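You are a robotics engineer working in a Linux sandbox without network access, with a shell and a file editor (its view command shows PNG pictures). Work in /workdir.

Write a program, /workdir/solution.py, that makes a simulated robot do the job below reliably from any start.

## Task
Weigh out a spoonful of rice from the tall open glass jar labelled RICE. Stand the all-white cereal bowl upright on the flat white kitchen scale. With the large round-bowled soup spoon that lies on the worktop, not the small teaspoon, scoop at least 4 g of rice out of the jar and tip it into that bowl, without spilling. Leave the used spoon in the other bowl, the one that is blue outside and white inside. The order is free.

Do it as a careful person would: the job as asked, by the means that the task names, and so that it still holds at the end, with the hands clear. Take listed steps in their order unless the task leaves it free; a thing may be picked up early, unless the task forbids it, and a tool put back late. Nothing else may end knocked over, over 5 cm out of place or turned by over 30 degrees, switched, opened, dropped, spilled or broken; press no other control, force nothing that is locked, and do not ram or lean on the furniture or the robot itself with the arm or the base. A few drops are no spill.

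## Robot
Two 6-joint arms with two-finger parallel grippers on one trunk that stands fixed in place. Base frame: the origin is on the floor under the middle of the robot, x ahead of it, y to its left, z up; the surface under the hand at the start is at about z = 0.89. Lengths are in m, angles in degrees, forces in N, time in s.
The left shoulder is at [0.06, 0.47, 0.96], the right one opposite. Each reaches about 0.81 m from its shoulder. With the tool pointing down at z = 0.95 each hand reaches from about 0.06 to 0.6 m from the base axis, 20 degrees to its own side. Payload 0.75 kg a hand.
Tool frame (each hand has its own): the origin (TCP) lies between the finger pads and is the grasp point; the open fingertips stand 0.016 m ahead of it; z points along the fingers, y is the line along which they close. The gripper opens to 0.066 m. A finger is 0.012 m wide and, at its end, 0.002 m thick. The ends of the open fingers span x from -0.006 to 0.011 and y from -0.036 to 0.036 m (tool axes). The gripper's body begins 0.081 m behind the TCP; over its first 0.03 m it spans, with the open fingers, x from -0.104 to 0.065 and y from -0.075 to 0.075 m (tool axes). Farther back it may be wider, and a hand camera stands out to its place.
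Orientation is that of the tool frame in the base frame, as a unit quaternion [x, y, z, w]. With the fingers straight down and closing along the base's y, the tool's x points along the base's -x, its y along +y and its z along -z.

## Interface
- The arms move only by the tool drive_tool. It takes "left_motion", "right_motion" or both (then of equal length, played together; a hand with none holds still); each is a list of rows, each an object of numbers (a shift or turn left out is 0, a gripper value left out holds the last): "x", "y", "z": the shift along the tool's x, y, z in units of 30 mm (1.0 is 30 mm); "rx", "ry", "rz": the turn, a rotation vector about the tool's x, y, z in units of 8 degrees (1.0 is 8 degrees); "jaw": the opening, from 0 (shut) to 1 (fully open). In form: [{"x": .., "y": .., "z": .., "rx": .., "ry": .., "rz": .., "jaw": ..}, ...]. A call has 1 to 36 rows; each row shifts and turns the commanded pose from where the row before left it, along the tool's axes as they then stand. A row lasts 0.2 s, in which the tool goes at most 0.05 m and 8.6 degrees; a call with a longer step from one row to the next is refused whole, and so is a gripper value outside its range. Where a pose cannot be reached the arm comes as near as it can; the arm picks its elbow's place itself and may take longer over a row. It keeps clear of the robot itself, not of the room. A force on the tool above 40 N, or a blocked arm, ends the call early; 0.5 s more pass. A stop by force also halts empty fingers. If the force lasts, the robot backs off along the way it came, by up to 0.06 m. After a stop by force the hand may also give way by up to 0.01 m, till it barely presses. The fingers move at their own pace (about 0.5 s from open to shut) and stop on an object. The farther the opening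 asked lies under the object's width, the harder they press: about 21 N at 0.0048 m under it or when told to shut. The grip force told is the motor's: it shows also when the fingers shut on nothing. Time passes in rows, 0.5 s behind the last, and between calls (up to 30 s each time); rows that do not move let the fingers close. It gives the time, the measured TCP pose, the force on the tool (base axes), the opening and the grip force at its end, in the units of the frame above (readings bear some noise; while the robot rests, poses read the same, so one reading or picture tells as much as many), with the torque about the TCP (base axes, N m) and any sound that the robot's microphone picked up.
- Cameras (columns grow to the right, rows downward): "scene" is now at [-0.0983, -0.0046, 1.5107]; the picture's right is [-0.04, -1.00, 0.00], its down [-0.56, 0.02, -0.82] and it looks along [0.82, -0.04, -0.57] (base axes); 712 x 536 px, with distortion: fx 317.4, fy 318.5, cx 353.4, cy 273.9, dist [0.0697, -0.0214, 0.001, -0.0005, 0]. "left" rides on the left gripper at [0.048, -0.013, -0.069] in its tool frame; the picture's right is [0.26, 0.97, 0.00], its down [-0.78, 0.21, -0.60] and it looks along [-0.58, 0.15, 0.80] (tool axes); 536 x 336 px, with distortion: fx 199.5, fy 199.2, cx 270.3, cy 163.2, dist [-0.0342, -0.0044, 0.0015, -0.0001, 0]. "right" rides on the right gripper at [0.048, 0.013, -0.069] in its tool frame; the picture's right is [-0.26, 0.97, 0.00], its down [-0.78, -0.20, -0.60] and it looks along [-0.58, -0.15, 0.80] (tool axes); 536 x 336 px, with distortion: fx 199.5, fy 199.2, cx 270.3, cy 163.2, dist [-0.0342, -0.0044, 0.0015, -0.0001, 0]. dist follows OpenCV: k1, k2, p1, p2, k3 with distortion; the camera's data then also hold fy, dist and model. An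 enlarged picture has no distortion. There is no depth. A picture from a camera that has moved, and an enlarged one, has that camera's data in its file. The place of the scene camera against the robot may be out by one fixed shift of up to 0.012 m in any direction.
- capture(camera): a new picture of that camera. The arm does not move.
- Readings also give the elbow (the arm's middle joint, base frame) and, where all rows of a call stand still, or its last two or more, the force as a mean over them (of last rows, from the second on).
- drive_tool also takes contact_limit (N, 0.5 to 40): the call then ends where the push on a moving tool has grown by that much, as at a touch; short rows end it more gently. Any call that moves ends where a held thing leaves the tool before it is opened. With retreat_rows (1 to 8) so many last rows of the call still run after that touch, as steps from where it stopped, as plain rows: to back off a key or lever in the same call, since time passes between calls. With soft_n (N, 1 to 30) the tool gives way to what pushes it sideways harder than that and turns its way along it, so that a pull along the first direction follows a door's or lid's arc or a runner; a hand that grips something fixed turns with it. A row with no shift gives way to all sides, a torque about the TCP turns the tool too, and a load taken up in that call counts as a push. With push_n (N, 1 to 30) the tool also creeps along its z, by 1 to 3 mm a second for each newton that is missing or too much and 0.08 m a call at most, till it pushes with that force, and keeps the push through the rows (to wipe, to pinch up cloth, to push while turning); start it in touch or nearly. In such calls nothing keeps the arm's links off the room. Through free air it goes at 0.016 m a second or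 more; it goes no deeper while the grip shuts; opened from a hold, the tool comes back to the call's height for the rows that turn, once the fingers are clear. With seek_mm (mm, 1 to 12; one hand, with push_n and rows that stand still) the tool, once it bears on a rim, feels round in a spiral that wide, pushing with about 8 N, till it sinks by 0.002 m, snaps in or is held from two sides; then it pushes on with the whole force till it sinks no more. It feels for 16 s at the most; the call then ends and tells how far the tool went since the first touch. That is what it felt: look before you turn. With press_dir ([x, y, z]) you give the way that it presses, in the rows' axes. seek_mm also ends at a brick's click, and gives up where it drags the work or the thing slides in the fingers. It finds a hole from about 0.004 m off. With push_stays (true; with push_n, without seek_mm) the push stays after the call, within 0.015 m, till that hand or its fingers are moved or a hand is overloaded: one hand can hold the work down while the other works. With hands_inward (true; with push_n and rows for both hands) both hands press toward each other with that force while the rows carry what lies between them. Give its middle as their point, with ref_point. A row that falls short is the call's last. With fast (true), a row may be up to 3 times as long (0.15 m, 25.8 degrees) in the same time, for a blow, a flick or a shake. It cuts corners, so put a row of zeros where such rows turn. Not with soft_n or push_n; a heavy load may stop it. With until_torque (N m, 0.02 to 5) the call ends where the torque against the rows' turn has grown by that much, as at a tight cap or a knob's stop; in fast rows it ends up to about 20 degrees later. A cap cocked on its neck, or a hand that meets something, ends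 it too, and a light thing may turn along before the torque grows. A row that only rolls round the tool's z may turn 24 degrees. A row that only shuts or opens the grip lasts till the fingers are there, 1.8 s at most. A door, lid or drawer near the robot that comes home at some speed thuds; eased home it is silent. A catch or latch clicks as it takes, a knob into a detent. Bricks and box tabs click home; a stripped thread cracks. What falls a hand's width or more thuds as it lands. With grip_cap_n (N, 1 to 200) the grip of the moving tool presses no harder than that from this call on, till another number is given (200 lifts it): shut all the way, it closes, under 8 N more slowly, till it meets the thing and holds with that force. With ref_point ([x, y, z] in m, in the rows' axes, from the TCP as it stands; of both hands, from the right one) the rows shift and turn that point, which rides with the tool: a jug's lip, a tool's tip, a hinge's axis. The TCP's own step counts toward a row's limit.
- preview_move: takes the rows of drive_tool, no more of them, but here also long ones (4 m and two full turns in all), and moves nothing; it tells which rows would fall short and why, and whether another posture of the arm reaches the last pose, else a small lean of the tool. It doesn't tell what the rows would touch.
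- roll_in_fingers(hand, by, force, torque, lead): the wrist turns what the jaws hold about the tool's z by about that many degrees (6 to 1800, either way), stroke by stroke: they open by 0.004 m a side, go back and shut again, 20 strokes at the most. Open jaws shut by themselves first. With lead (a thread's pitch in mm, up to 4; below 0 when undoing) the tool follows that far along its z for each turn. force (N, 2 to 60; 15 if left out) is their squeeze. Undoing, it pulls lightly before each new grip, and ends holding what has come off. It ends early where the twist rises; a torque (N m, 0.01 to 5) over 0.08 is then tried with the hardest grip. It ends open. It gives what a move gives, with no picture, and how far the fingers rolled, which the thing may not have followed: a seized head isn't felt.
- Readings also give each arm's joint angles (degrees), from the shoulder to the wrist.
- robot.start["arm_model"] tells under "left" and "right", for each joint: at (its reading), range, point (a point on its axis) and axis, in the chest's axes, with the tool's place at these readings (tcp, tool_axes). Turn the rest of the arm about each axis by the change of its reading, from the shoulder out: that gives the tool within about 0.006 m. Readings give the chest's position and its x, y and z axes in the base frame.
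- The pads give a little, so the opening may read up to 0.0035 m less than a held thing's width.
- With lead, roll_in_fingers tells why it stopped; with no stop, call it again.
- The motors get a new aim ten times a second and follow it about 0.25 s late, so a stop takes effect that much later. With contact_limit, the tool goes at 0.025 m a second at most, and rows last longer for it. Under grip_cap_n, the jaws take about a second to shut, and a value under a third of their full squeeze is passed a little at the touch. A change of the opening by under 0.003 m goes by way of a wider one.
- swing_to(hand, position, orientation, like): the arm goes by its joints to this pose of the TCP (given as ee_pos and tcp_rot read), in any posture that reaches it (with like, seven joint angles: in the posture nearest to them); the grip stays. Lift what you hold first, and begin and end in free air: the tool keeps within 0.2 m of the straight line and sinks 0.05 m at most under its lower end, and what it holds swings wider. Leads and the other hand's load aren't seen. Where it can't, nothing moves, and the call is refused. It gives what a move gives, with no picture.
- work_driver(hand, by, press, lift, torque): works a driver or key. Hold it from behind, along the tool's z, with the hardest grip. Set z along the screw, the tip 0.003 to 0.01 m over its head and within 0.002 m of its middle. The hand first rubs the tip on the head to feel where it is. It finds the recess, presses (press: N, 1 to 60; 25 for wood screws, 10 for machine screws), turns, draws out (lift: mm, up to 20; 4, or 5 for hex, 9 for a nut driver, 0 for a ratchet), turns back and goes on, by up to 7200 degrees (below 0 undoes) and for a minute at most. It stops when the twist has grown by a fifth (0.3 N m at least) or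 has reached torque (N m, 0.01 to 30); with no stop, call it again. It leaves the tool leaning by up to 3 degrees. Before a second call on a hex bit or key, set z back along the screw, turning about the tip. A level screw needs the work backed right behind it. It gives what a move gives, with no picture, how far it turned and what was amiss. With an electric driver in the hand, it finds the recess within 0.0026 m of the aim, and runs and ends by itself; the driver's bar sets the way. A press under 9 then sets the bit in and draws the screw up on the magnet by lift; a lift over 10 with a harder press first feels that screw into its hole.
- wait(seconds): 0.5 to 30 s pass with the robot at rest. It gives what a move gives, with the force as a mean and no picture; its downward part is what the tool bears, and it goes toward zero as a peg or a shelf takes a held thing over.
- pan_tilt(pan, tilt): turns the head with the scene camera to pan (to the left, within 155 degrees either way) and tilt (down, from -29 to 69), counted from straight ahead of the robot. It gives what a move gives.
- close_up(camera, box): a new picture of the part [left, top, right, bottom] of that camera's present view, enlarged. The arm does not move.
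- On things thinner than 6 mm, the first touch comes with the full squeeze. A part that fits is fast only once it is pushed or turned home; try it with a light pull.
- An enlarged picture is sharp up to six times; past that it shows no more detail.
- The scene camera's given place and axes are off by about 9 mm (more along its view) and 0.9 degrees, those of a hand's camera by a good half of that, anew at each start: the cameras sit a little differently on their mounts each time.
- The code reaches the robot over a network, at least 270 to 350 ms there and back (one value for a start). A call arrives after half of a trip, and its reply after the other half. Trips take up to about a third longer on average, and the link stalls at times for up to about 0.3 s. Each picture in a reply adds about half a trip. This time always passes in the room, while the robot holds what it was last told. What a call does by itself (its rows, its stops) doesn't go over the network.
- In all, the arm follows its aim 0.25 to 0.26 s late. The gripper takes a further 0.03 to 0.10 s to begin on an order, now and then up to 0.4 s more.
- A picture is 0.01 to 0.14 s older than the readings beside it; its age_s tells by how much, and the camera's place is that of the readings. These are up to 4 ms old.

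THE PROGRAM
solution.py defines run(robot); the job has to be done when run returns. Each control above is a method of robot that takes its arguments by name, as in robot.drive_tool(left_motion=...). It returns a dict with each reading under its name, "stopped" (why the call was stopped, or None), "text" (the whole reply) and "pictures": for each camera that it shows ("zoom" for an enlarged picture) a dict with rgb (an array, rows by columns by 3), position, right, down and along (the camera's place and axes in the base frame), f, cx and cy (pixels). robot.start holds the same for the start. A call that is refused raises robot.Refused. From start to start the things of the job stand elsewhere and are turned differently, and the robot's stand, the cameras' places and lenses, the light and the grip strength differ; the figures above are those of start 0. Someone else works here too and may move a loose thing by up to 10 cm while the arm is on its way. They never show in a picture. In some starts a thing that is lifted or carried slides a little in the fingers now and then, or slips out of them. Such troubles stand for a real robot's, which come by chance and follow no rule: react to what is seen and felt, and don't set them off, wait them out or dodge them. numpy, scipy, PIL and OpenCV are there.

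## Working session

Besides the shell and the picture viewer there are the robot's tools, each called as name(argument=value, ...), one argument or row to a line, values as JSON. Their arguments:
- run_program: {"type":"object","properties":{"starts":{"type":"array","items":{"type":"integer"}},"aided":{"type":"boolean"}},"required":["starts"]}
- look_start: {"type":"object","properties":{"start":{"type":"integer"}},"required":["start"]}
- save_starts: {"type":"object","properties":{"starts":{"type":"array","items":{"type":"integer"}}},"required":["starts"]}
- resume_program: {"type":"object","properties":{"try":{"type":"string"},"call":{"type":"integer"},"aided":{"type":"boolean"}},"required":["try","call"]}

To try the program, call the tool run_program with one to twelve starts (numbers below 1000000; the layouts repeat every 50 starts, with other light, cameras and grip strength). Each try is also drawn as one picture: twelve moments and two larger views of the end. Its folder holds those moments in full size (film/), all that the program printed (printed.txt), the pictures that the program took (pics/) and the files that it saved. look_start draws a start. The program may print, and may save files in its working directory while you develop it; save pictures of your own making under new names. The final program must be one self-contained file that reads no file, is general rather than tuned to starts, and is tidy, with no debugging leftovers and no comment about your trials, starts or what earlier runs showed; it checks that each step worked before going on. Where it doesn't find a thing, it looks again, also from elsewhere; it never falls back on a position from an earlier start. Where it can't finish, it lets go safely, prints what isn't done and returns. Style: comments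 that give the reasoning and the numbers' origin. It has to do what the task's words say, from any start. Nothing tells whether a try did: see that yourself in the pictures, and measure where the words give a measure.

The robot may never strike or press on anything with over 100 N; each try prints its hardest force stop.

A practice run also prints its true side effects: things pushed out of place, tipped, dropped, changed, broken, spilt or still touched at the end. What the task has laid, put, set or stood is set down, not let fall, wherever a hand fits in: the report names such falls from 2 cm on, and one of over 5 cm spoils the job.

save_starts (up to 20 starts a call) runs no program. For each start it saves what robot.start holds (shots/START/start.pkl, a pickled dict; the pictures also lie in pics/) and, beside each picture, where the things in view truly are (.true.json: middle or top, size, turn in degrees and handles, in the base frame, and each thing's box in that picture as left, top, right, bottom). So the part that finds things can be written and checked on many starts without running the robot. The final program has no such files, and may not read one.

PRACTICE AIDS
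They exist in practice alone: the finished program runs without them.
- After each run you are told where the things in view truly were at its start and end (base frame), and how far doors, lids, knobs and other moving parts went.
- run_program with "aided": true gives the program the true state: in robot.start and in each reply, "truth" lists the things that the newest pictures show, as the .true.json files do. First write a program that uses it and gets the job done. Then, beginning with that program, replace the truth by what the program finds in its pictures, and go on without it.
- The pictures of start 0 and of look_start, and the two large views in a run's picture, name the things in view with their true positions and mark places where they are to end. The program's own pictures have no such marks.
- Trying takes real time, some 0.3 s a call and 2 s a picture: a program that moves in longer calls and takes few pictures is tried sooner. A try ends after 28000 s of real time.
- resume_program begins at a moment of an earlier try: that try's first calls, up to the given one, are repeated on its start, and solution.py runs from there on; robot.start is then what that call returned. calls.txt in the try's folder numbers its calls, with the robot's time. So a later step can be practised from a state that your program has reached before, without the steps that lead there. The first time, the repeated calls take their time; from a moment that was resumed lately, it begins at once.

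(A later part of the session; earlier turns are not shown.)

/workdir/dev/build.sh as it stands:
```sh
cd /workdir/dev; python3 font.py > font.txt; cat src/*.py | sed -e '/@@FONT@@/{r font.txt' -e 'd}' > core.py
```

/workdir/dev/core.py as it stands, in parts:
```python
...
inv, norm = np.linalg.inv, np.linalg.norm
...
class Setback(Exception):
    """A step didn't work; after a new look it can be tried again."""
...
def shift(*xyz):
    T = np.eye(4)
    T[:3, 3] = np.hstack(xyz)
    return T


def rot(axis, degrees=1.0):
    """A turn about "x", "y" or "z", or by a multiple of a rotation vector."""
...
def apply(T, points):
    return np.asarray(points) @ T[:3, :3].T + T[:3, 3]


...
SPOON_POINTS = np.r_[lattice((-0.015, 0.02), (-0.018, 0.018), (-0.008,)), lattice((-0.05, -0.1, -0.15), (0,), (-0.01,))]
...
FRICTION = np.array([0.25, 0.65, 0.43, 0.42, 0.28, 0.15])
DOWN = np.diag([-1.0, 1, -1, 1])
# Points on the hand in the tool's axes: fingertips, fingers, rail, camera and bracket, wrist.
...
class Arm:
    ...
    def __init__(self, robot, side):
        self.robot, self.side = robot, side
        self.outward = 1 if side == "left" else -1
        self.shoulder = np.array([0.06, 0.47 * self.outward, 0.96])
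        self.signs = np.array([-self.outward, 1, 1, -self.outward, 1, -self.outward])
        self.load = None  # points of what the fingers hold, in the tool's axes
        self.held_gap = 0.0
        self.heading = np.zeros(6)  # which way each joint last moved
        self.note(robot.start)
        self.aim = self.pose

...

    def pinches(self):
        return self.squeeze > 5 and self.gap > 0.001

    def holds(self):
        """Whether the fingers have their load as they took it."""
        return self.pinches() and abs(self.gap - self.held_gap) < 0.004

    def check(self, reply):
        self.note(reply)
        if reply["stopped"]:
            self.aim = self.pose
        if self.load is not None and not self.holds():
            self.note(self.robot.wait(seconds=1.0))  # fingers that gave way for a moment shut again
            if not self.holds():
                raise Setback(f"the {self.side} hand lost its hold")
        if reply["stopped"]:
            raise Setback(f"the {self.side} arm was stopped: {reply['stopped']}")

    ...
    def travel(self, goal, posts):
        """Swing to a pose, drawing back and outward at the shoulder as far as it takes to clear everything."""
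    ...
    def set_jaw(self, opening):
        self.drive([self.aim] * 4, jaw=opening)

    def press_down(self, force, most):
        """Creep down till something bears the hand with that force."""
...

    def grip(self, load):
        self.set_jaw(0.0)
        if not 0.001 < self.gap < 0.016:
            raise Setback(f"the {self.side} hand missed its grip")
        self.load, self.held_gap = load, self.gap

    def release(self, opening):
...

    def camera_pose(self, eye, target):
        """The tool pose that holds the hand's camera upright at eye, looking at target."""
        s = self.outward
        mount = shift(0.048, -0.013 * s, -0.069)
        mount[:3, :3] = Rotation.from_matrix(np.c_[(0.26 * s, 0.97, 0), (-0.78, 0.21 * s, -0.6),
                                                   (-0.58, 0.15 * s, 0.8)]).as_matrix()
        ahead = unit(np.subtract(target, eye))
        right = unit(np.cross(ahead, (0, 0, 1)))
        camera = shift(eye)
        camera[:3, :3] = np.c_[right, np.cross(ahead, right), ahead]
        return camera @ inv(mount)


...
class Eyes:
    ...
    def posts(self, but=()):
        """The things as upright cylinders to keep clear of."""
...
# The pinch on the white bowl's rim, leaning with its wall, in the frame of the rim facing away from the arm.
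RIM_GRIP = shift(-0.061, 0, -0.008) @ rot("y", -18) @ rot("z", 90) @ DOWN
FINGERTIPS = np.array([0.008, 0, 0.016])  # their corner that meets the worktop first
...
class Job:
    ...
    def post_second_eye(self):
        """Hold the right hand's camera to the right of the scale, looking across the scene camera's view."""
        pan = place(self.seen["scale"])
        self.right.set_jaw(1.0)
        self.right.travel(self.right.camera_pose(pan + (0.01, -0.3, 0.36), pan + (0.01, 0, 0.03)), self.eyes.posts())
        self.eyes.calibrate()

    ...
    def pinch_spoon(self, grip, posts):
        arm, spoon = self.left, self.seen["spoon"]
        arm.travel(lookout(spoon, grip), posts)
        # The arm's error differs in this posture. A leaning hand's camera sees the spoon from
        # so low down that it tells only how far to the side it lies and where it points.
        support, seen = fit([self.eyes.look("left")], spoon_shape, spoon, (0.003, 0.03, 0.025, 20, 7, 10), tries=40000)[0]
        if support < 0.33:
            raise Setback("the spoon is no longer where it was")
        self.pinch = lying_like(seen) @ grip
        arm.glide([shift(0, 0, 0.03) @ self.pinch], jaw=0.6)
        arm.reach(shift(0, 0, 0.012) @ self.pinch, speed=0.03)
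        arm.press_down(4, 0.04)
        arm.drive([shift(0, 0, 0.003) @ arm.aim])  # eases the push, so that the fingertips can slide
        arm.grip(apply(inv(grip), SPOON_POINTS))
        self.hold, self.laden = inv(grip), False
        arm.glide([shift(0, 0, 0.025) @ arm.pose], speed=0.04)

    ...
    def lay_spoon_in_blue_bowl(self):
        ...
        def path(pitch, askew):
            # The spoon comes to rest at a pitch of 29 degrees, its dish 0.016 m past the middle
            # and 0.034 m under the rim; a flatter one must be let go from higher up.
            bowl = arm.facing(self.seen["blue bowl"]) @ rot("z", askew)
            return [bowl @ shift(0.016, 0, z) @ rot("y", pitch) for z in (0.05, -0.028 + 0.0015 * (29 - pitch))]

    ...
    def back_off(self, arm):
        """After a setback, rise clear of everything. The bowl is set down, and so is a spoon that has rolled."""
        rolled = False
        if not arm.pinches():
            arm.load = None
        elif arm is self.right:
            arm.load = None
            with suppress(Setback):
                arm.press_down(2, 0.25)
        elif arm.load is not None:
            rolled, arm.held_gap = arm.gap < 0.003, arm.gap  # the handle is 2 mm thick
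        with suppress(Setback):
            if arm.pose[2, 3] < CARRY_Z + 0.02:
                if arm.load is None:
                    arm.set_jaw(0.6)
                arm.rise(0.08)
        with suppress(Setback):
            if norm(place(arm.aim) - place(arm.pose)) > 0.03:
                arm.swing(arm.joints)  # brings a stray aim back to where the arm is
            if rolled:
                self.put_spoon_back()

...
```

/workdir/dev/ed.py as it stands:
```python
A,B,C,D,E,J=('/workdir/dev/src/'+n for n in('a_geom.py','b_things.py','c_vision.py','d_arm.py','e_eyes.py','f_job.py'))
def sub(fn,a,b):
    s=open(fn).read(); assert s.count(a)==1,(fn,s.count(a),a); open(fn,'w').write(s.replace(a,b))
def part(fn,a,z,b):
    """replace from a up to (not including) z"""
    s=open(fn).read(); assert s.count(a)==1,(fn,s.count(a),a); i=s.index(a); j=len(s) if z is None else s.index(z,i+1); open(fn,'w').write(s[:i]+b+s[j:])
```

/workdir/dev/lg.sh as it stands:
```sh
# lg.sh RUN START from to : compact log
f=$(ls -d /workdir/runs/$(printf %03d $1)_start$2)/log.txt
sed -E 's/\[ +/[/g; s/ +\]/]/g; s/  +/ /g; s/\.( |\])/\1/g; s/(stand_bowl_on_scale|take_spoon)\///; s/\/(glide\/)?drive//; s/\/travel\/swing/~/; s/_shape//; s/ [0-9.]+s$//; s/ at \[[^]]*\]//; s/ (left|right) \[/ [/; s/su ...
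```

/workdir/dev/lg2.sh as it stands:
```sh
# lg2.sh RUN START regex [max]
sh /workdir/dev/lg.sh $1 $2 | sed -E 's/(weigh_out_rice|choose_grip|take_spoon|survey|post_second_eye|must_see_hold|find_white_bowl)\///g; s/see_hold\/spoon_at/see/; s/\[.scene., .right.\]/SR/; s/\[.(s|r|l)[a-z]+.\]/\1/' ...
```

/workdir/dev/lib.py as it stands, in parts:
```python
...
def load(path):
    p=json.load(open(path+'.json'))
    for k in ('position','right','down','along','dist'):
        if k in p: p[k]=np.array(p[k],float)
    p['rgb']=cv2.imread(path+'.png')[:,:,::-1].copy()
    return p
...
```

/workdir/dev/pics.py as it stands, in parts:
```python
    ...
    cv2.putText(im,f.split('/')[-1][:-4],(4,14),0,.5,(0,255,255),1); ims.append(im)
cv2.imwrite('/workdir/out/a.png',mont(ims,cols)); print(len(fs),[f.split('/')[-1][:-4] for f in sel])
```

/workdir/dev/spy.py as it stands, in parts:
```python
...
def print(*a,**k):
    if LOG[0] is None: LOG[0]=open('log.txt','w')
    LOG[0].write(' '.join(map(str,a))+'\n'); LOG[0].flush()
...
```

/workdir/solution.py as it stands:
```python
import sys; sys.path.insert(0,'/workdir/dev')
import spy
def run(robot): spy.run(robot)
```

```bash
cd /workdir/dev; cat > p4.py <<'E'
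from ed import *
sub(D,'''    def camera_pose(self, eye, target):
        """The tool pose that holds the hand's camera upright at eye, looking at target."""''','''    def camera_pose(self, eye, target, roll=0):
        """The tool pose that holds the hand's camera at eye, looking at target."""''')
sub(D,"return camera @ inv(mount)",'return camera @ rot("z", roll) @ inv(mount)')
sub(J,'''        """Hold the right hand's camera to the right of the scale, looking across the scene camera's view."""
''','''        """Hold the right hand's camera to the right of the scale, looking across the scene camera's view.

        It is rolled so that its own finger doesn't hide the far part of the worktop.
        """
''')
sub(J,'''        self.right.travel(self.right.camera_pose(pan + (0.01, -0.3, 0.36), pan + (0.01, 0, 0.03)), self.eyes.posts())
''','''        post = self.right.camera_pose(pan + (0.01, -0.3, 0.36), pan + (0.01, -0.02, 0.03), roll=30)
        self.right.travel(post, self.eyes.posts())
''')
sub(J,"-0.028 + 0.0015 * (29 - pitch)","-0.025 + 0.0015 * (29 - pitch)")
E
python3 p4.py; sh build.sh; python3 mock.py 2>&1 | tail -8; sh lg2.sh 29 111 '.' 40 | tail -32
```

```text
42 ok pinches 2 [('lean', 0, 1), ('lean', 46, 1), 53, (0.01, 1, 30), (29, 0)] t 182 calls 79 minc 0.02 roll/row 4 minp 31 cpu 2
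43 ok pinches 1 [('lean', 46, 1), 53, (0.01, 1, 30), (29, 0)] t 140 calls 62 minc 0.044 roll/row 3 minp 47 cpu 2
44 ok pinches 1 [('lean', 46, 1), 53, (0.01, 1, 30), (29, -10)] t 141 calls 62 minc 0.035 roll/row 3 minp 50 cpu 1
45 ok pinches 2 [('lean', 0, 1), ('lean', 46, 1), 53, (0.01, 1, 20), (29, 0)] t 182 calls 80 minc 0.06 roll/row 4 minp 46 cpu 2
46 ok pinches 1 [('lean', 46, 1), 53, (0.01, 1, 30), (29, 0)] t 137 calls 61 minc 0.05 roll/row 5 minp 46 cpu 1
47 ok pinches 1 [('lean', 46, 1), 53, (0.01, 1, 40), (29, 0)] t 140 calls 62 minc 0.04 roll/row 4 minp 46 cpu 2
48 ok pinches 2 [('lean', 0, 1), ('lean', 46, 1), 53, (0.01, 1, 30), (29, -30)] t 185 calls 81 minc 0.034 roll/row 4 minp 46 cpu 2
49 ok pinches 1 [('lean', 46, 1), 53, (0.01, 1, 30), (29, 0)] t 136 calls 61 minc 0.067 roll/row 4 minp 47 cpu 1
F7 find/search bowl s 0.64 moved [-79 -350 0] err [-6.7 -2 0] rot [0 0]
F8 find/search bowl s 0.88 moved [-1.2 -0 1.7] err [-7.9 -2.1 1.7] rot [1.7 -0.3]
 [12] t=25 set_jaw [272 -602 1194] q[-42 -25 90 13 101 -38] F[4.2 -1.1 1.7] gap 65 
 [13] t=27 travel/swing [318 -380 1023] q[19 -26 124 0 66 -90] F[13 3.7 5.7] gap 65 
F9 steer bowl r 0.64 moved [13 3.6 10] err [7.1 0.4 10] rot [-2.8 1.1]
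 [15] t=33 reach [341 -371 989] q[21 -22 128 -3 54 -88] F[1.6 -1.6 8.3] gap 45 
F10 steer bowl r 0.57 moved [-4.1 1.9 -0.7] err [3.1 2.3 10] rot [-4.9 0.1]
 [17] t=39 reach [352 -365 948] q[21 -18 134 -4 42 -86] F[1.1 -0.6 8] gap 45 
 [18] t=41 grip/set_jaw [352 -365 945] q[21 -18 134 -4 41 -86] F[0.7 -1.6 5.1] gap 9.7 
 [19] t=43 reach [351 -363 992] q[21 -21 127 -2 52 -87] F[2.6 2.9 -13] gap 9.6 
 [20] t=47 reach [347 -118 993] q[52 6 99 -4 53 -87] F[-9.9 -13 -8] gap 3.1 
>> Setback: the right hand lost its hold
 [22] t=52 press_down [348 -114 984] q[52 6 100 -4 51 -87] F[1.8 2.3 4.9] gap 3.1 
 [23] t=54 press_down [348 -114 968] q[52 7 102 -4 48 -87] F[1.2 0.8 6.1] gap 3.1 
 [24] t=57 press_down [348 -114 968] q[52 7 102 -4 48 -87] F[0.9 1.1 6.4] gap 3.1 
 [25] t=59 set_jaw [347 -113 968] q[52 7 102 -4 48 -87] F[-1.9 -1.6 2.8] gap 40 
 [26] t=61 rise [337 -124 1027] q[53 3 95 -4 62 -87] F[0.9 -0.1 -10] gap 40 
 [27] t=64 park~ [273 -603 1190] q[-42 -25 90 13 101 -38] F[2.1 0.7 -9.8] gap 40 
 [28] t=65 park~ [270 601 1195] q[-42 -25 90 14 101 -38] F[1.2 1.1 1.3] gap 65 
F11 find/search scale s 0.62 moved [-93 -67 0] err [8.3 2.7 0] rot [0 0 -0.6]
F12 find/search scale s 0.85 moved [-0.9 -0.5 -1.4] err [7.4 2.2 -1.4] rot [0.8 1.1 -0.6]
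F13 find/search jar s 0.64 moved [-144 91 0] err [11 3.2 0] rot [0 0]
F14 find/search jar s 0.80 moved [-5.7 -2.1 8.4] err [5.3 1.1 8.4] rot [0.8 -1.4]
F15 find/search bowl s 0.66 moved [-62 -70 0] err [24 0.3 -18] rot [0 0]
F16 find/search bowl s 0.83 moved [-2.5 0.6 1.4] err [8.5 -0.1 1.4] rot [0.8 0.4]
F17 find/search bowl s 0.66 moved [-61 -70 0] err [25 0.2 -18] rot [0 0]
F18 find/search bowl s 0.88 moved [-12 0.9 13] err [12 1.1 -4.3] rot [0.5 -0.3]
F19 weigh/read_scale display s 0.95 moved [0.7 -1.2 0.9] err [8.1 1 0.9] rot [0 0 -1.2]
>> grams 254
 [40] t=89 set_jaw [272 -602 1194] q[-42 -25 90 13 101 -38] F[2.8 -1 -2.2] gap 65 
 [41] t=91 post_second_eye~ [395 -311 1204] q[-6 -4 98 78 96 70] F[1.8 -1.4 5.2] gap 65 
F20 calibrate ring s 0.83 moved [-8.5 -1.7 9] err [4.4 0.9 9] rot [1.3 -1.3]
```

```bash
cd /workdir/dev; python3 mock.py 2>&1 | grep -vc ' ok '; cat > bg.py <<'E'
import sys,pickle,glob,numpy as np
np.set_printoptions(precision=1,suppress=True,linewidth=200)
for d in sorted(sum([glob.glob(f'/workdir/runs/{g}') for g in sys.argv[1:]],[])):
    try: L=pickle.load(open(d+'/log.pkl','rb'))
    except Exception: continue
    on=False; out=[]
    for e in L:
        if 'stand_bowl_on_scale' not in e['who']: on=False; continue
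        if 'grip' in e['who']: on=True; out.append('|')
        if 'release' in e['who']: on=False
        if on and e['name']=='drive_tool':
            t=[t for t in e['r'].get('truth') or [] if t['name']=='cereal bowl' and t['centre'][1]<0.09]
            out.append('%.1f'%(e['r']['right_finger_gap']*1e3)+('(%d)'%t[0].get('tilt',0) if t and t[0].get('tilt') else ''))
            if t: last=t[0]
    print(d[-12:],' '.join(out))
print(last)
E
python3 bg.py '02[5-9]*'
```

```text
0
025_start106 
026_start100 | 9.3(4) 9.3 9.3(4) 9.3(3) 9.3(3) 9.3(2) 9.3(3) 9.3(3) 9.3(4) 9.3(4)
026_start104 | 10.4(1) 9.5(5) 9.5(4) 9.4(6) 9.4(1) 9.4(2) 9.4(3) 9.4(4)
026_start114 | 10.0(4) 3.8(5) | 10.2 10.2(1) 8.7(5) 8.8(1) 8.8(1) 8.8(1) 8.8(1) 8.8(2)
026_start127 | 10.4(2) 10.4(2) 3.5(10) | 9.4(5) 9.4(4) 9.4(5) 9.4(5) 9.4(5) 9.4(5) 9.4(5) 9.3(4) 9.4(4)
026_start139 | 9.4 9.4(1) 9.4(1) 9.4(5) 9.4(5) 9.4(5) 9.4(5) 9.4(4) 9.4(2) 9.4(2)
026_start148 | 9.6(1) 9.6(1) 9.6(5) 9.6(4) 9.6(5) 9.6(6) 9.6(7) 9.5(7)
027_start105 | 9.3(1) 9.3 9.3(3) 9.3(2) 9.3(2) 9.3(2) 9.4(3)
027_start117 | 9.4(3) 9.4(1) 9.5(2) 9.5(4) 9.5(4) 9.5(4) 9.4(2) 9.4(1)
027_start141 | 9.5(2) 9.5(1) 9.5(1) 9.5(3) 9.5(2) 9.4(1) 9.5(1) 9.4
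027_start150 | 4.0(3) 4.0(2) 4.0(4) 4.1(22) 4.1(22) 4.0(22) 4.0(22) 4.0(22) 4.0(21) 4.0(20) 4.0(20) | 3.4(2) 3.4(1) 3.4(4) 3.4(20) 3.4(20) 3.4(21) 3.4(21) 3.4(20) 3.4(20) 3.4(19) 3.4(18) 3.4(18)
027_start177 | 10.1(2) 10.1(2) 9.7(1) 9.6(2) 9.6(1) 9.6(3) 9.6(2) 9.6(1) 9.6(2)
027_start189 | 9.7(1) 9.7(1) 9.3(5) 9.3(5) 9.3(4) 9.3(5) 9.3(4) 9.3(4) 9.3(4) 9.3(3)
028_start100 | 10.4(3) 10.3(2) 10.3(4) 10.2(4) 10.2(4) 10.2(4) 10.2(5) | 9.5(2) 9.3(2) 9.3(2) 9.3(2) 9.3(2) 9.3(2) 9.3(2) 9.3(2) 9.3(2)
028_start108 | 10.5 10.4(1) 10.4 10.5(6) 10.4(6) 10.4(7) 10.4(6) 10.4(6)
028_start112 | 9.5(1) 9.4(4) 9.4(5) 9.4(6) 9.4(6) 9.4(5) 9.4(5)
028_start123 | 9.5(4) 9.5(2) 9.5(3) 9.5(4) 9.5(5) 9.5(5) 9.5(5) 9.5(5) 9.5(5) 9.4(4) 9.4(4) | 9.4(2) 9.4(1) 9.4(5) 9.4(5) 9.4(4) 9.4(5) 9.4(4) 9.4(4) 9.2(4) 9.2(4)
028_start134 | 10.1(3) 10.1(4) 9.2(1) 9.1(1) 9.1(1) 9.1(1) 9.1(1) 9.1(1)
028_start139 | 9.4 9.4(1) 9.4(4) 9.4(3) 9.4(3) 9.3(2) 9.3(1) 9.3(1)
029_start109 | 9.0(1) 9.0(1) 9.0(1) 9.0 9.0(1) 9.0(1) 9.0(1)
029_start111 | 9.7(1) 9.6(1) 3.1(3)
029_start113 | 9.4(3) 9.4(2) 9.4(3) 9.4(2) 9.4(3) 9.4(3) 9.4(2) 9.4(3) 9.4(3) 9.4(3)
029_start115 | 9.9 9.5(4) 9.5(2) 9.5(1) 9.5(2) 9.5(2) 9.5(1) 9.5(1) 9.5(1)
029_start118 | 10.6(3) 10.6(2) 10.6(2) 10.6(2) 10.6(2) 10.6(2) 10.6(2) 10.6(2)
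029_start119 | 9.2(1) 9.3(3) 8.7(2) 8.7(1) 8.6(1) 8.6(1) 8.6
029_start120 | 11.0 9.4(6) 9.5(5) 9.4(4) 9.5(5) 9.4(4) 9.4(4)
029_start122 | 10.2(1) 10.2(2) 10.2(1) 10.2(1) 10.2(1) 10.2(2) 10.2(2)
{'name': 'cereal bowl', 'centre': [0.391, -0.026, 0.94], 'size': [0.13, 0.128, 0.062], 'yaw': 116.0, 'tilt': 2, 'foot_top_z': [0.906, 0.974]}
```

```bash
cd /workdir/dev; cat > bg2.py <<'E'
import sys,pickle,glob,numpy as np
np.set_printoptions(precision=0,suppress=True,linewidth=200)
for d in sorted(sum([glob.glob(f'/workdir/runs/{g}') for g in sys.argv[1:]],[])):
    L=pickle.load(open(d+'/log.pkl','rb')); print(d[-12:]); on=False; k=0
    for e in L:
        if 'grip' in e['who'] and 'stand_bowl_on_scale' in e['who']: on=True; k=0
        if 'park' in e['who']: on=False
        if on and 'right_ee_pos' in e['r']:
            k+=1
            t=[t for t in e['r'].get('truth') or [] if t['name']=='cereal bowl' and t['centre'][1]<0.09]
            if t and k<7:
                p=np.array(e['r']['right_ee_pos'])-t[0]['centre']
                print('  ',e['n'],e['who'][3],'gap %.1f'%(e['r']['right_finger_gap']*1e3),'F %.0f'%e['r']['right_finger_force'],'r %.0f z %.0f'%(np.hypot(*p[:2])*1e3,p[2]*1e3),'tilt',t[0].get('tilt'),'yaw',t[0]['yaw'],np.array(t[0]['centre'])*1e3)
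E
python3 bg2.py 029_start111 026_start127 026_start114 027_start150 029_start120
```

```text
026_start114
   18 grip gap 10.0 F 33 r 63 z 10 tilt 4 yaw 86.0 [ 388. -422.  923.]
   19 reach gap 3.8 F 33 r 63 z 24 tilt 5 yaw 87.0 [ 387. -418.  957.]
   20 reach gap 3.7 F 32 r 63 z 24 tilt 5 yaw 87.0 [ 387. -418.  958.]
   21 drive gap 3.7 F 33 r 64 z 23 tilt 6 yaw 87.0 [ 390. -418.  958.]
   22 drive gap 39.8 F 0 r 68 z 57 tilt 3 yaw 76.0 [ 393. -417.  923.]
   23 drive gap 39.8 F 0 r 78 z 134 tilt 0 yaw 76.0 [ 392. -415.  921.]
   44 grip gap 10.2 F 33 r 63 z 18 tilt 0 yaw 76.0 [ 393. -415.  921.]
   45 reach gap 10.2 F 34 r 63 z 19 tilt 1 yaw 76.0 [ 393. -416.  967.]
   46 reach gap 8.7 F 33 r 68 z 16 tilt 5 yaw 120.0 [377. -67. 965.]
   50 reach gap 8.8 F 33 r 69 z 19 tilt 1 yaw 120.0 [382. -72. 970.]
   51 reach gap 8.8 F 33 r 68 z 19 tilt 1 yaw 120.0 [378. -71. 951.]
   52 press_down gap 8.8 F 33 r 68 z 20 tilt 1 yaw 120.0 [378. -71. 942.]
026_start127
   18 grip gap 10.4 F 30 r 62 z 17 tilt 2 yaw -125.0 [ 395. -388.  922.]
   19 reach gap 10.4 F 30 r 62 z 17 tilt 2 yaw -125.0 [ 395. -386.  970.]
   20 reach gap 3.5 F 30 r 62 z 30 tilt 10 yaw -83.0 [386. -29. 957.]
   21 reach gap 3.5 F 30 r 62 z 29 tilt 10 yaw -83.0 [386. -28. 957.]
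   22 drive gap 3.6 F 30 r 62 z 29 tilt 10 yaw -83.0 [387. -26. 946.]
   23 drive gap 3.6 F 30 r 63 z 28 tilt 10 yaw -83.0 [388. -25. 943.]
   45 grip gap 9.4 F 30 r 62 z 14 tilt 5 yaw -96.0 [405. -32. 941.]
   46 reach gap 9.4 F 30 r 62 z 15 tilt 4 yaw -96.0 [405. -31. 979.]
   47 reach gap 9.4 F 30 r 62 z 15 tilt 5 yaw -96.0 [404. -31. 991.]
   48 reach gap 9.4 F 30 r 62 z 15 tilt 5 yaw -92.0 [381.  20. 983.]
   49 reach gap 9.4 F 30 r 62 z 16 tilt 5 yaw -92.0 [388.  18. 975.]
   53 reach gap 9.4 F 30 r 61 z 16 tilt 5 yaw -92.0 [384.  20. 972.]
027_start150
   18 grip gap 4.0 F 31 r 63 z 25 tilt 3 yaw -4.0 [ 528. -345.  922.]
   19 reach gap 4.0 F 31 r 62 z 26 tilt 2 yaw -5.0 [ 528. -344.  962.]
   20 reach gap 4.0 F 31 r 66 z 22 tilt 4 yaw 20.0 [ 426. -172.  978.]
   24 reach gap 4.1 F 31 r 51 z 49 tilt 22 yaw 19.0 [ 413. -184.  999.]
   25 reach gap 4.1 F 30 r 52 z 49 tilt 22 yaw 19.0 [ 409. -178.  981.]
   26 reach gap 4.0 F 31 r 51 z 49 tilt 22 yaw 18.0 [ 410. -182.  978.]
   143 grip gap 3.4 F 31 r 65 z 25 tilt 2 yaw 10.0 [ 413. -195.  940.]
   144 reach gap 3.4 F 31 r 63 z 26 tilt 1 yaw 10.0 [ 413. -197.  983.]
   145 reach gap 3.4 F 31 r 65 z 21 tilt 4 yaw 9.0 [ 441. -180.  975.]
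   149 reach gap 3.4 F 31 r 51 z 48 tilt 20 yaw 8.0 [ 413. -178. 1002.]
   150 reach gap 3.4 F 30 r 50 z 48 tilt 20 yaw 7.0 [ 415. -184.  980.]
   151 reach gap 3.4 F 31 r 50 z 49 tilt 21 yaw 8.0 [ 411. -181.  976.]
029_start111
   18 grip gap 9.7 F 31 r 63 z 23 tilt 1 yaw -170.0 [ 412. -346.  922.]
   19 reach gap 9.6 F 31 r 63 z 24 tilt 1 yaw -170.0 [ 411. -344.  969.]
   20 reach gap 3.1 F 32 r 60 z 28 tilt 3 yaw -138.0 [390. -76. 965.]
   21 reach gap 3.1 F 31 r 60 z 28 tilt 3 yaw -138.0 [390. -75. 965.]
   22 drive gap 3.1 F 31 r 60 z 28 tilt 4 yaw -138.0 [391. -72. 956.]
   23 drive gap 3.1 F 31 r 60 z 28 tilt 4 yaw -138.0 [391. -72. 941.]
029_start120
   34 grip gap 11.0 F 27 r 58 z 8 tilt 0 yaw -4.0 [ 483. -355.  921.]
   35 reach gap 9.4 F 28 r 58 z 13 tilt 6 yaw -1.0 [ 479. -351.  959.]
   36 reach gap 9.5 F 27 r 59 z 11 tilt 5 yaw 37.0 [381. -24. 968.]
   39 reach gap 9.4 F 27 r 59 z 10 tilt 4 yaw 37.0 [382. -17. 970.]
   40 reach gap 9.5 F 27 r 59 z 11 tilt 5 yaw 37.0 [384. -20. 948.]
   41 press_down gap 9.4 F 26 r 59 z 11 tilt 4 yaw 37.0 [385. -19. 941.]
```

```bash
cd /workdir/dev; cat > p5.py <<'E'
from ed import *
sub(D,"        self.held_gap = 0.0\n","        self.least_gap = 0.0  # with the fingers closer than this, the load is no longer held as it should be\n")
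part(D,"    def pinches(self):","    def check(self",'''    def holds(self):
        return self.squeeze > 5 and self.gap > self.least_gap

''')
sub(D,'''    def grip(self, load):
        self.set_jaw(0.0)
        if not 0.001 < self.gap < 0.016:
            raise Setback(f"the {self.side} hand missed its grip")
        self.load, self.held_gap = load, self.gap
''','''    def grip(self, load, least_gap=ANY_GAP):
        self.set_jaw(0.0)
        if not least_gap < self.gap < 0.016:
            raise Setback(f"the {self.side} hand missed its grip")
        self.load, self.least_gap = load, least_gap
''')
sub(D,"DOWN = np.diag","ANY_GAP = 0.001  # fingers that shut on nothing read less\nDOWN = np.diag")
sub(J,"arm.grip(apply(inv(grip), SPOON_POINTS))","arm.grip(apply(inv(grip), SPOON_POINTS), least_gap=0.003)  # rolled onto its edge, the handle gives 2 mm")
sub(J,'''        rolled = False
        if not arm.pinches():
            arm.load = None
        elif arm is self.right:
            arm.load = None
            with suppress(Setback):
                arm.press_down(2, 0.25)
        elif arm.load is not None:
            rolled, arm.held_gap = arm.gap < 0.003, arm.gap  # the handle is 2 mm thick
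''','''        rolled, arm.least_gap = not arm.holds(), ANY_GAP
        if not arm.holds():
            arm.load = None
        elif arm is self.right:
            arm.load = None
            with suppress(Setback):
                arm.press_down(2, 0.25)
''')
sub(J,"            if rolled:\n","            if rolled and arm.load is not None:\n")
sub(J,"RIM_GRIP = shift(-0.061, 0, -0.008)","RIM_GRIP = shift(-0.060, 0, -0.012)")
E
python3 p5.py; grep -n "pinches\|held_gap" src/*.py mock.py
```

```text
mock.py:14:        s.arm={h:Arm(s,h) for h in('left','right')}; s.held={}; s.gap=dict(left=.066,right=.066); s.t=0; s.calls=0; s.pinches=0; s.minc=1; s.maxroll=0
mock.py:38:                if r['jaw']==0: s.gap[h]=.008; s.pinches+=(h not in s.held); s.held.setdefault(h,(n,inv(T)@s.T[n]))
mock.py:66:    print(n,res,'pinches',r.pinches-1,info,'t',int(r.t),'calls',r.calls,'minc',round(r.minc,3),'roll/row',int(r.maxroll),'minp',int(r.minp),'cpu',round(time.time()-t),flush=True)
```

```bash
cd /workdir/dev; sed -i 's/self.least_gap = 0.0  # with the fingers closer than this, the load is no longer held as it should be/self.least_gap = ANY_GAP  # with the fingers closer than this, the load is no longer held as it should be/' src/d_arm.py; sh build.sh; python3 mock.py 2>&1 | grep -c ' ok '; cp core.py ../solution.py
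```

```text
50
```

run_program(
  starts=[1025,1026,1028,1029,1030,1031],
)

```text
start 1025: the program ran to its end; ended at 251 s after 120 calls; force stops 0; side effects: none; picture: runs/030_start1025/film.png
truly, at the start (base frame, m): cereal bowl middle [0.561, -0.362, 0.921], turned -108.0 degrees; kitchen scale pan top [0.378, -0.02, 0.908], turned -90.0 degrees; soup spoon middle [0.412, 0.331, 0.899], turned -66.0 degrees; rice jar middle [0.346, 0.152, 0.969], turned 71.0 degrees; cereal bowl middle [0.577, 0.262, 0.921], turned 37.0 degrees; kitchen scale tare button middle [0.274, -0.075, 0.909], slid to -0.0 (shut 0.0, open 0.002); kitchen scale middle [0.36, -0.02, 0.899], turned -90.0 degrees
truly, at the end (base frame, m): cereal bowl middle [0.379, -0.011, 0.939], turned -58.0 degrees; kitchen scale pan top [0.378, -0.02, 0.908], turned -90.0 degrees; soup spoon middle [0.533, 0.28, 0.944], turned -16.0 degrees; rice jar middle [0.346, 0.152, 0.969], turned 71.0 degrees; cereal bowl middle [0.577, 0.262, 0.921], turned 37.0 degrees; over-door hook middle [0.277, -0.778, 0.826], turned -90.0 degrees; mug middle [0.61, 0.602, 0.937], turned -90.0 degrees; tea towel loop middle [0.272, -0.778, 0.797], turned -90.0 degrees; teaspoon middle [0.52, 0.85, 0.897], turned -90.0 degrees
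truly, parts that move: kitchen scale tare button slides from 0 (shut) to 2 (open) mm: -0 at the start, -0 to -0 on the way, -0 at the end; small tongs arm turns from 0 (shut) to 3 (open) degrees: -0 at the start, -0 to -0 on the way, -0 at the end; cutlery drawer slides from 0 (shut) to 420 (open) mm: 0 at the start, 0 to 0 on the way, 0 at the end; cloth drawer slides from 0 (shut) to 420 (open) mm: 0 at the start, 0 to 0 on the way, 0 at the end
Setback: the white bowl isn't where it was seen

start 1026: the program ran to its end; ended at 659 s after 373 calls; force stops 0; side effects: rice jar tipped; cutlery tray soup spoon8 on the floor; spilled 250 ml or g; rice jar was pushed out of place; rice jar is still touched; cutlery tray soup spoon8 was dropped, not set down; picture: runs/030_start1026/film.png
truly, at the start (base frame, m): cereal bowl middle [0.472, -0.184, 0.921], turned -12.0 degrees; kitchen scale pan top [0.378, 0.03, 0.908], turned -90.0 degrees; soup spoon middle [0.391, 0.345, 0.899], turned -60.0 degrees; rice jar middle [0.365, 0.197, 0.969], turned -176.0 degrees; cereal bowl middle [0.579, 0.249, 0.921], turned 61.0 degrees; kitchen scale middle [0.36, 0.03, 0.899], turned -90.0 degrees; kitchen scale tare button middle [0.274, -0.025, 0.909], slid to -0.0 (shut 0.0, open 0.002)
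truly, at the end (base frame, m): cereal bowl middle [0.375, 0.021, 0.939], turned 10.0 degrees; kitchen scale pan top [0.378, 0.03, 0.908], turned -90.0 degrees; soup spoon middle [0.245, 0.046, 0.009], turned -84.0 degrees; rice jar middle [0.156, 0.234, 0.876], turned -38.0 degrees; cereal bowl middle [0.579, 0.249, 0.921], turned 61.0 degrees; over-door hook middle [0.277, -0.728, 0.826], turned -90.0 degrees; tea towel loop middle [0.272, -0.728, 0.797], turned -90.0 degrees; mug middle [0.61, 0.652, 0.937], turned -90.0 degrees
truly, parts that move: kitchen scale tare button slides from 0 (shut) to 2 (open) mm: -0 at the start, -0 to -0 on the way, -0 at the end; cutlery drawer slides from 0 (shut) to 420 (open) mm: 0 at the start, 0 to 0 on the way, 0 at the end; cloth drawer slides from 0 (shut) to 420 (open) mm: 0 at the start, 0 to 0 on the way, 0 at the end
Setback: the white bowl isn't where it was seen
Setback: the left hand lost its hold
Setback: the two cameras disagree
Setback: the two cameras disagree
Setback: the two cameras disagree
Setback: the two cameras disagree
Setback: the two cameras disagree
Setback: the two cameras disagree
Setback: the two cameras disagree
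Setback: the two cameras disagree
Setback: the two cameras disagree
Setback: the two cameras disagree
Not done: only 0 g of rice are in the white bowl.
Not done: the spoon doesn't lie in the blue bowl.

start 1028: the program ran to its end; ended at 269 s after 124 calls; force stops 0; side effects: none; picture: runs/030_start1028/film.png
truly, at the start (base frame, m): cereal bowl middle [0.417, -0.364, 0.921], turned -155.0 degrees; kitchen scale pan top [0.378, -0.02, 0.908], turned -90.0 degrees; soup spoon middle [0.419, 0.333, 0.899], turned 39.0 degrees; rice jar middle [0.354, 0.16, 0.969], turned -80.0 degrees; cereal bowl middle [0.606, 0.202, 0.921], turned -165.0 degrees; kitchen scale tare button middle [0.274, -0.075, 0.909], slid to -0.0 (shut 0.0, open 0.002); kitchen scale middle [0.36, -0.02, 0.899], turned -90.0 degrees
truly, at the end (base frame, m): cereal bowl middle [0.379, -0.023, 0.939], turned -116.0 degrees; kitchen scale pan top [0.378, -0.02, 0.908], turned -90.0 degrees; soup spoon middle [0.558, 0.21, 0.944], turned -11.0 degrees; rice jar middle [0.354, 0.16, 0.969], turned -80.0 degrees; cereal bowl middle [0.606, 0.202, 0.921], turned -165.0 degrees; over-door hook middle [0.277, -0.778, 0.826], turned -90.0 degrees; mug middle [0.61, 0.602, 0.937], turned -90.0 degrees; tea towel loop middle [0.272, -0.778, 0.797], turned -90.0 degrees; teaspoon middle [0.52, 0.85, 0.897], turned -90.0 degrees
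truly, parts that move: kitchen scale tare button slides from 0 (shut) to 2 (open) mm: -0 at the start, -0 to -0 on the way, -0 at the end; cutlery drawer slides from 0 (shut) to 420 (open) mm: 0 at the start, 0 to 0 on the way, 0 at the end; cloth drawer slides from 0 (shut) to 420 (open) mm: 0 at the start, 0 to 0 on the way, 0 at the end

start 1029: the program ran to its end; ended at 254 s after 118 calls; force stops 0; side effects: none; picture: runs/030_start1029/film.png
truly, at the start (base frame, m): cereal bowl middle [0.409, -0.222, 0.921], turned 149.0 degrees; kitchen scale pan top [0.378, -0.02, 0.908], turned -90.0 degrees; soup spoon middle [0.394, 0.315, 0.899], turned -3.0 degrees; rice jar middle [0.388, 0.174, 0.969], turned 177.0 degrees; cereal bowl middle [0.605, 0.255, 0.921], turned 100.0 degrees; kitchen scale middle [0.36, -0.02, 0.899], turned -90.0 degrees; kitchen scale tare button middle [0.274, -0.075, 0.909], slid to -0.0 (shut 0.0, open 0.002)
truly, at the end (base frame, m): cereal bowl middle [0.377, -0.02, 0.939], turned 164.0 degrees; kitchen scale pan top [0.378, -0.02, 0.908], turned -90.0 degrees; soup spoon middle [0.559, 0.27, 0.944], turned -21.0 degrees; rice jar middle [0.388, 0.174, 0.969], turned 177.0 degrees; cereal bowl middle [0.605, 0.255, 0.921], turned 100.0 degrees; over-door hook middle [0.277, -0.778, 0.826], turned -90.0 degrees; mug middle [0.61, 0.602, 0.937], turned -90.0 degrees; tea towel loop middle [0.272, -0.778, 0.797], turned -90.0 degrees; teaspoon middle [0.52, 0.85, 0.897], turned -90.0 degrees
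truly, parts that move: kitchen scale tare button slides from 0 (shut) to 2 (open) mm: -0 at the start, -0 to -0 on the way, -0 at the end; cutlery drawer slides from 0 (shut) to 420 (open) mm: 0 at the start, 0 to 0 on the way, 0 at the end; cloth drawer slides from 0 (shut) to 420 (open) mm: 0 at the start, 0 to 0 on the way, 0 at the end
Setback: the white bowl isn't where it was seen

start 1030: the program ran to its end; ended at 265 s after 125 calls; force stops 0; side effects: none; picture: runs/030_start1030/film.png
truly, at the start (base frame, m): cereal bowl middle [0.508, -0.259, 0.921], turned -4.0 degrees; kitchen scale pan top [0.378, -0.07, 0.908], turned -90.0 degrees; soup spoon middle [0.413, 0.284, 0.899], turned -93.0 degrees; rice jar middle [0.392, 0.124, 0.969], turned -179.0 degrees; cereal bowl middle [0.561, 0.149, 0.921], turned 75.0 degrees; kitchen scale tare button middle [0.274, -0.125, 0.909], slid to -0.0 (shut 0.0, open 0.002); kitchen scale middle [0.36, -0.07, 0.899], turned -90.0 degrees
truly, at the end (base frame, m): cereal bowl middle [0.387, -0.062, 0.939], turned 18.0 degrees; kitchen scale pan top [0.378, -0.07, 0.908], turned -90.0 degrees; soup spoon middle [0.531, 0.187, 0.944], turned -47.0 degrees; rice jar middle [0.392, 0.124, 0.969], turned -179.0 degrees; cereal bowl middle [0.561, 0.149, 0.921], turned 75.0 degrees; teaspoon middle [0.52, 0.8, 0.897], turned -90.0 degrees; over-door hook middle [0.277, -0.828, 0.826], turned -90.0 degrees; mug middle [0.61, 0.552, 0.937], turned -90.0 degrees
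truly, parts that move: kitchen scale tare button slides from 0 (shut) to 2 (open) mm: -0 at the start, -0 to -0 on the way, -0 at the end; sesame mill head turns from 0 (shut) to 360 (open) degrees: -0 at the start, -0 to -0 on the way, -0 at the end; pepper mill head turns from 0 (shut) to 360 (open) degrees: 0 at the start, 0 to 0 on the way, 0 at the end; cutlery drawer slides from 0 (shut) to 420 (open) mm: 0 at the start, 0 to 0 on the way, 0 at the end; cloth drawer slides from 0 (shut) to 420 (open) mm: 0 at the start, 0 to 0 on the way, 0 at the end
Setback: the white bowl is no longer where it was

start 1031: the program ran to its end; ended at 221 s after 101 calls; force stops 0; side effects: none; picture: runs/030_start1031/film.png
truly, at the start (base frame, m): cereal bowl middle [0.395, -0.429, 0.921], turned -147.0 degrees; kitchen scale pan top [0.378, -0.02, 0.908], turned -90.0 degrees; soup spoon middle [0.387, 0.371, 0.899], turned -38.0 degrees; rice jar middle [0.346, 0.181, 0.969], turned -148.0 degrees; cereal bowl middle [0.576, 0.198, 0.921], turned 103.0 degrees; kitchen scale tare button middle [0.274, -0.075, 0.909], slid to -0.0 (shut 0.0, open 0.002); kitchen scale middle [0.36, -0.02, 0.899], turned -90.0 degrees
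truly, at the end (base frame, m): cereal bowl middle [0.365, -0.016, 0.939], turned -106.0 degrees; kitchen scale pan top [0.378, -0.02, 0.908], turned -90.0 degrees; soup spoon middle [0.535, 0.223, 0.944], turned -29.0 degrees; rice jar middle [0.346, 0.181, 0.969], turned -148.0 degrees; cereal bowl middle [0.576, 0.198, 0.921], turned 103.0 degrees; over-door hook middle [0.277, -0.778, 0.826], turned -90.0 degrees; mug middle [0.61, 0.602, 0.937], turned -90.0 degrees; tea towel loop middle [0.272, -0.778, 0.797], turned -90.0 degrees; teaspoon middle [0.52, 0.85, 0.897], turned -90.0 degrees
truly, parts that move: kitchen scale tare button slides from 0 (shut) to 2 (open) mm: -0 at the start, -0 to -0 on the way, -0 at the end; cutlery drawer slides from 0 (shut) to 420 (open) mm: 0 at the start, 0 to 0 on the way, 0 at the end; cloth drawer slides from 0 (shut) to 420 (open) mm: 0 at the start, 0 to 0 on the way, 0 at the end
```

View /workdir/runs/030_start1026/film.png

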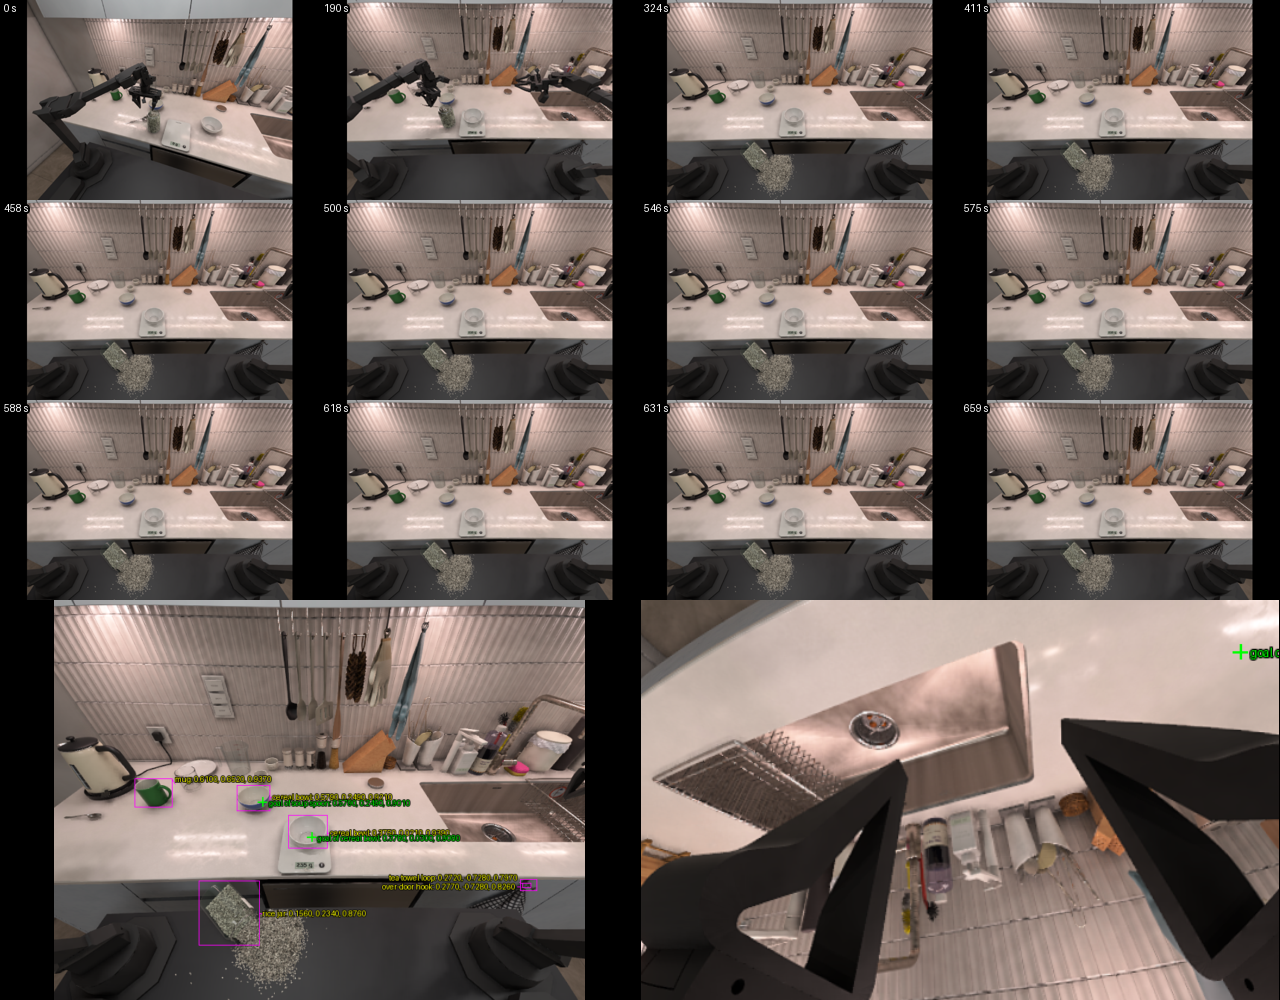

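```bash
cd /workdir/runs/030_start1026; ls; sed -n '55,125p' calls.txt | cut -c1-170; ls pics | tr '\n' ' ' | sed 's/[0-9]*_[a-z]*.json //g' | cut -c1-1200
```

```text
calls.txt
film
film.png
pics
printed.txt
solution.py
55 119.7 s close_up
56 121.3 s close_up
57 123.1 s capture
58 123.9 s close_up
59 126.1 s close_up
60 128.2 s close_up
61 131.6 s capture
62 133.0 s close_up
63 136.6 s close_up
64 139.7 s drive_tool
65 142.0 s swing_to
66 142.6 s capture
67 148.2 s swing_to
68 148.6 s capture
69 151.8 s drive_tool
70 153.5 s drive_tool
71 156.4 s drive_tool
72 159.3 s drive_tool
73 160.4 s drive_tool
74 162.5 s drive_tool
75 164.2 s drive_tool
76 165.7 s drive_tool
77 167.7 s swing_to
78 169.9 s swing_to
79 171.8 s swing_to
80 173.3 s swing_to
81 173.7 s close_up
82 174.4 s close_up
83 179.0 s drive_tool
84 179.5 s close_up
85 180.2 s close_up
86 183.1 s drive_tool
87 184.2 s drive_tool
88 185.3 s drive_tool
89 188.1 s drive_tool
90 188.5 s close_up
91 189.3 s close_up
92 197.9 s drive_tool
93 199.7 s drive_tool
94 203.1 s drive_tool
95 203.4 s close_up
96 204.2 s close_up
97 208.9 s drive_tool
98 210.8 s wait
99 213.2 s drive_tool
100 215.6 s drive_tool
101 218.6 s swing_to
102 221.8 s swing_to
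103 223.2 s pan_tilt
104 223.6 s capture
105 226.2 s close_up
106 227.6 s capture
107 230.6 s close_up
108 232.1 s capture
109 234.3 s close_up
110 235.7 s capture
111 238.1 s close_up
112 239.3 s capture
113 240.5 s close_up
114 241.7 s capture
115 242.9 s close_up
116 244.2 s capture
117 245.3 s close_up
118 248.1 s drive_tool
119 251.0 s swing_to
120 251.4 s capture
121 252.5 s close_up
122 254.2 s close_up
123 255.9 s close_up
124 257.7 s capture
125 258.5 s close_up
000_left.png 000_right.png 000_scene.png 005_scene.png 006_zoom.png 007_scene.png 008_zoom.png 009_scene.png 010_zoom.png 011_scene.png 012_zoom.png 016_right.png 024_scene.png 025_zoom.png 026_scene.png 027_zoom.png 028_scene.png 029_zoom.png 030_scene.png 031_zoom.png 035_right.png 038_right.png 046_scene.png 047_zoom.png 058_scene.png 059_zoom.png 060_scene.png 061_zoom.png 065_scene.png 066_zoom.png 067_zoom.png 068_zoom.png 069_right.png 071_zoom.png 072_zoom.png 073_zoom.png 074_scene.png 075_zoom.png 076_zoom.png 080_left.png 083_left.png 099_zoom.png 100_zoom.png 103_zoom.png 104_zoom.png 109_zoom.png 110_zoom.png 116_zoom.png 117_zoom.png 126_scene.png 127_zoom.png 128_scene.png 129_zoom.png 130_scene.png 131_zoom.png 132_scene.png 133_zoom.png 134_scene.png 135_zoom.png 136_scene.png 137_zoom.png 138_scene.png 139_zoom.png 142_scene.png 143_zoom.png 144_zoom.png 145_zoom.png 146_right.png 147_zoom.png 148_zoom.png 149_zoom.png 154_scene.png 155_zoom.png 156_scene.png 157_zoom.png 158_scene.png 159_zoom.png 160_scene.png 161_zoom.png 162_scene.png 163_zoom.png 164_scene.png 165_zoom.png 166_scene.png 167_zoom.png 170_scene.png 171_zoom.png 172_zoom.png 173_zoom.png 174_rig
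```

```bash
cd /workdir/runs/030_start1026; python3 - <<'E'
import cv2,numpy as np
fs=[['099_zoom','103_zoom','109_zoom','116_zoom'],['100_zoom','104_zoom','110_zoom','117_zoom']]
rows=[np.hstack([cv2.putText(cv2.resize(i:=cv2.imread(f'pics/{f}.png'),(450,int(450*i.shape[0]/i.shape[1]))),f,(5,15),0,.5,(0,255,255)) for f in r]) for r in fs]
cv2.imwrite('/workdir/out/a.png',np.vstack(rows))
E
```

```text
(no output)
```

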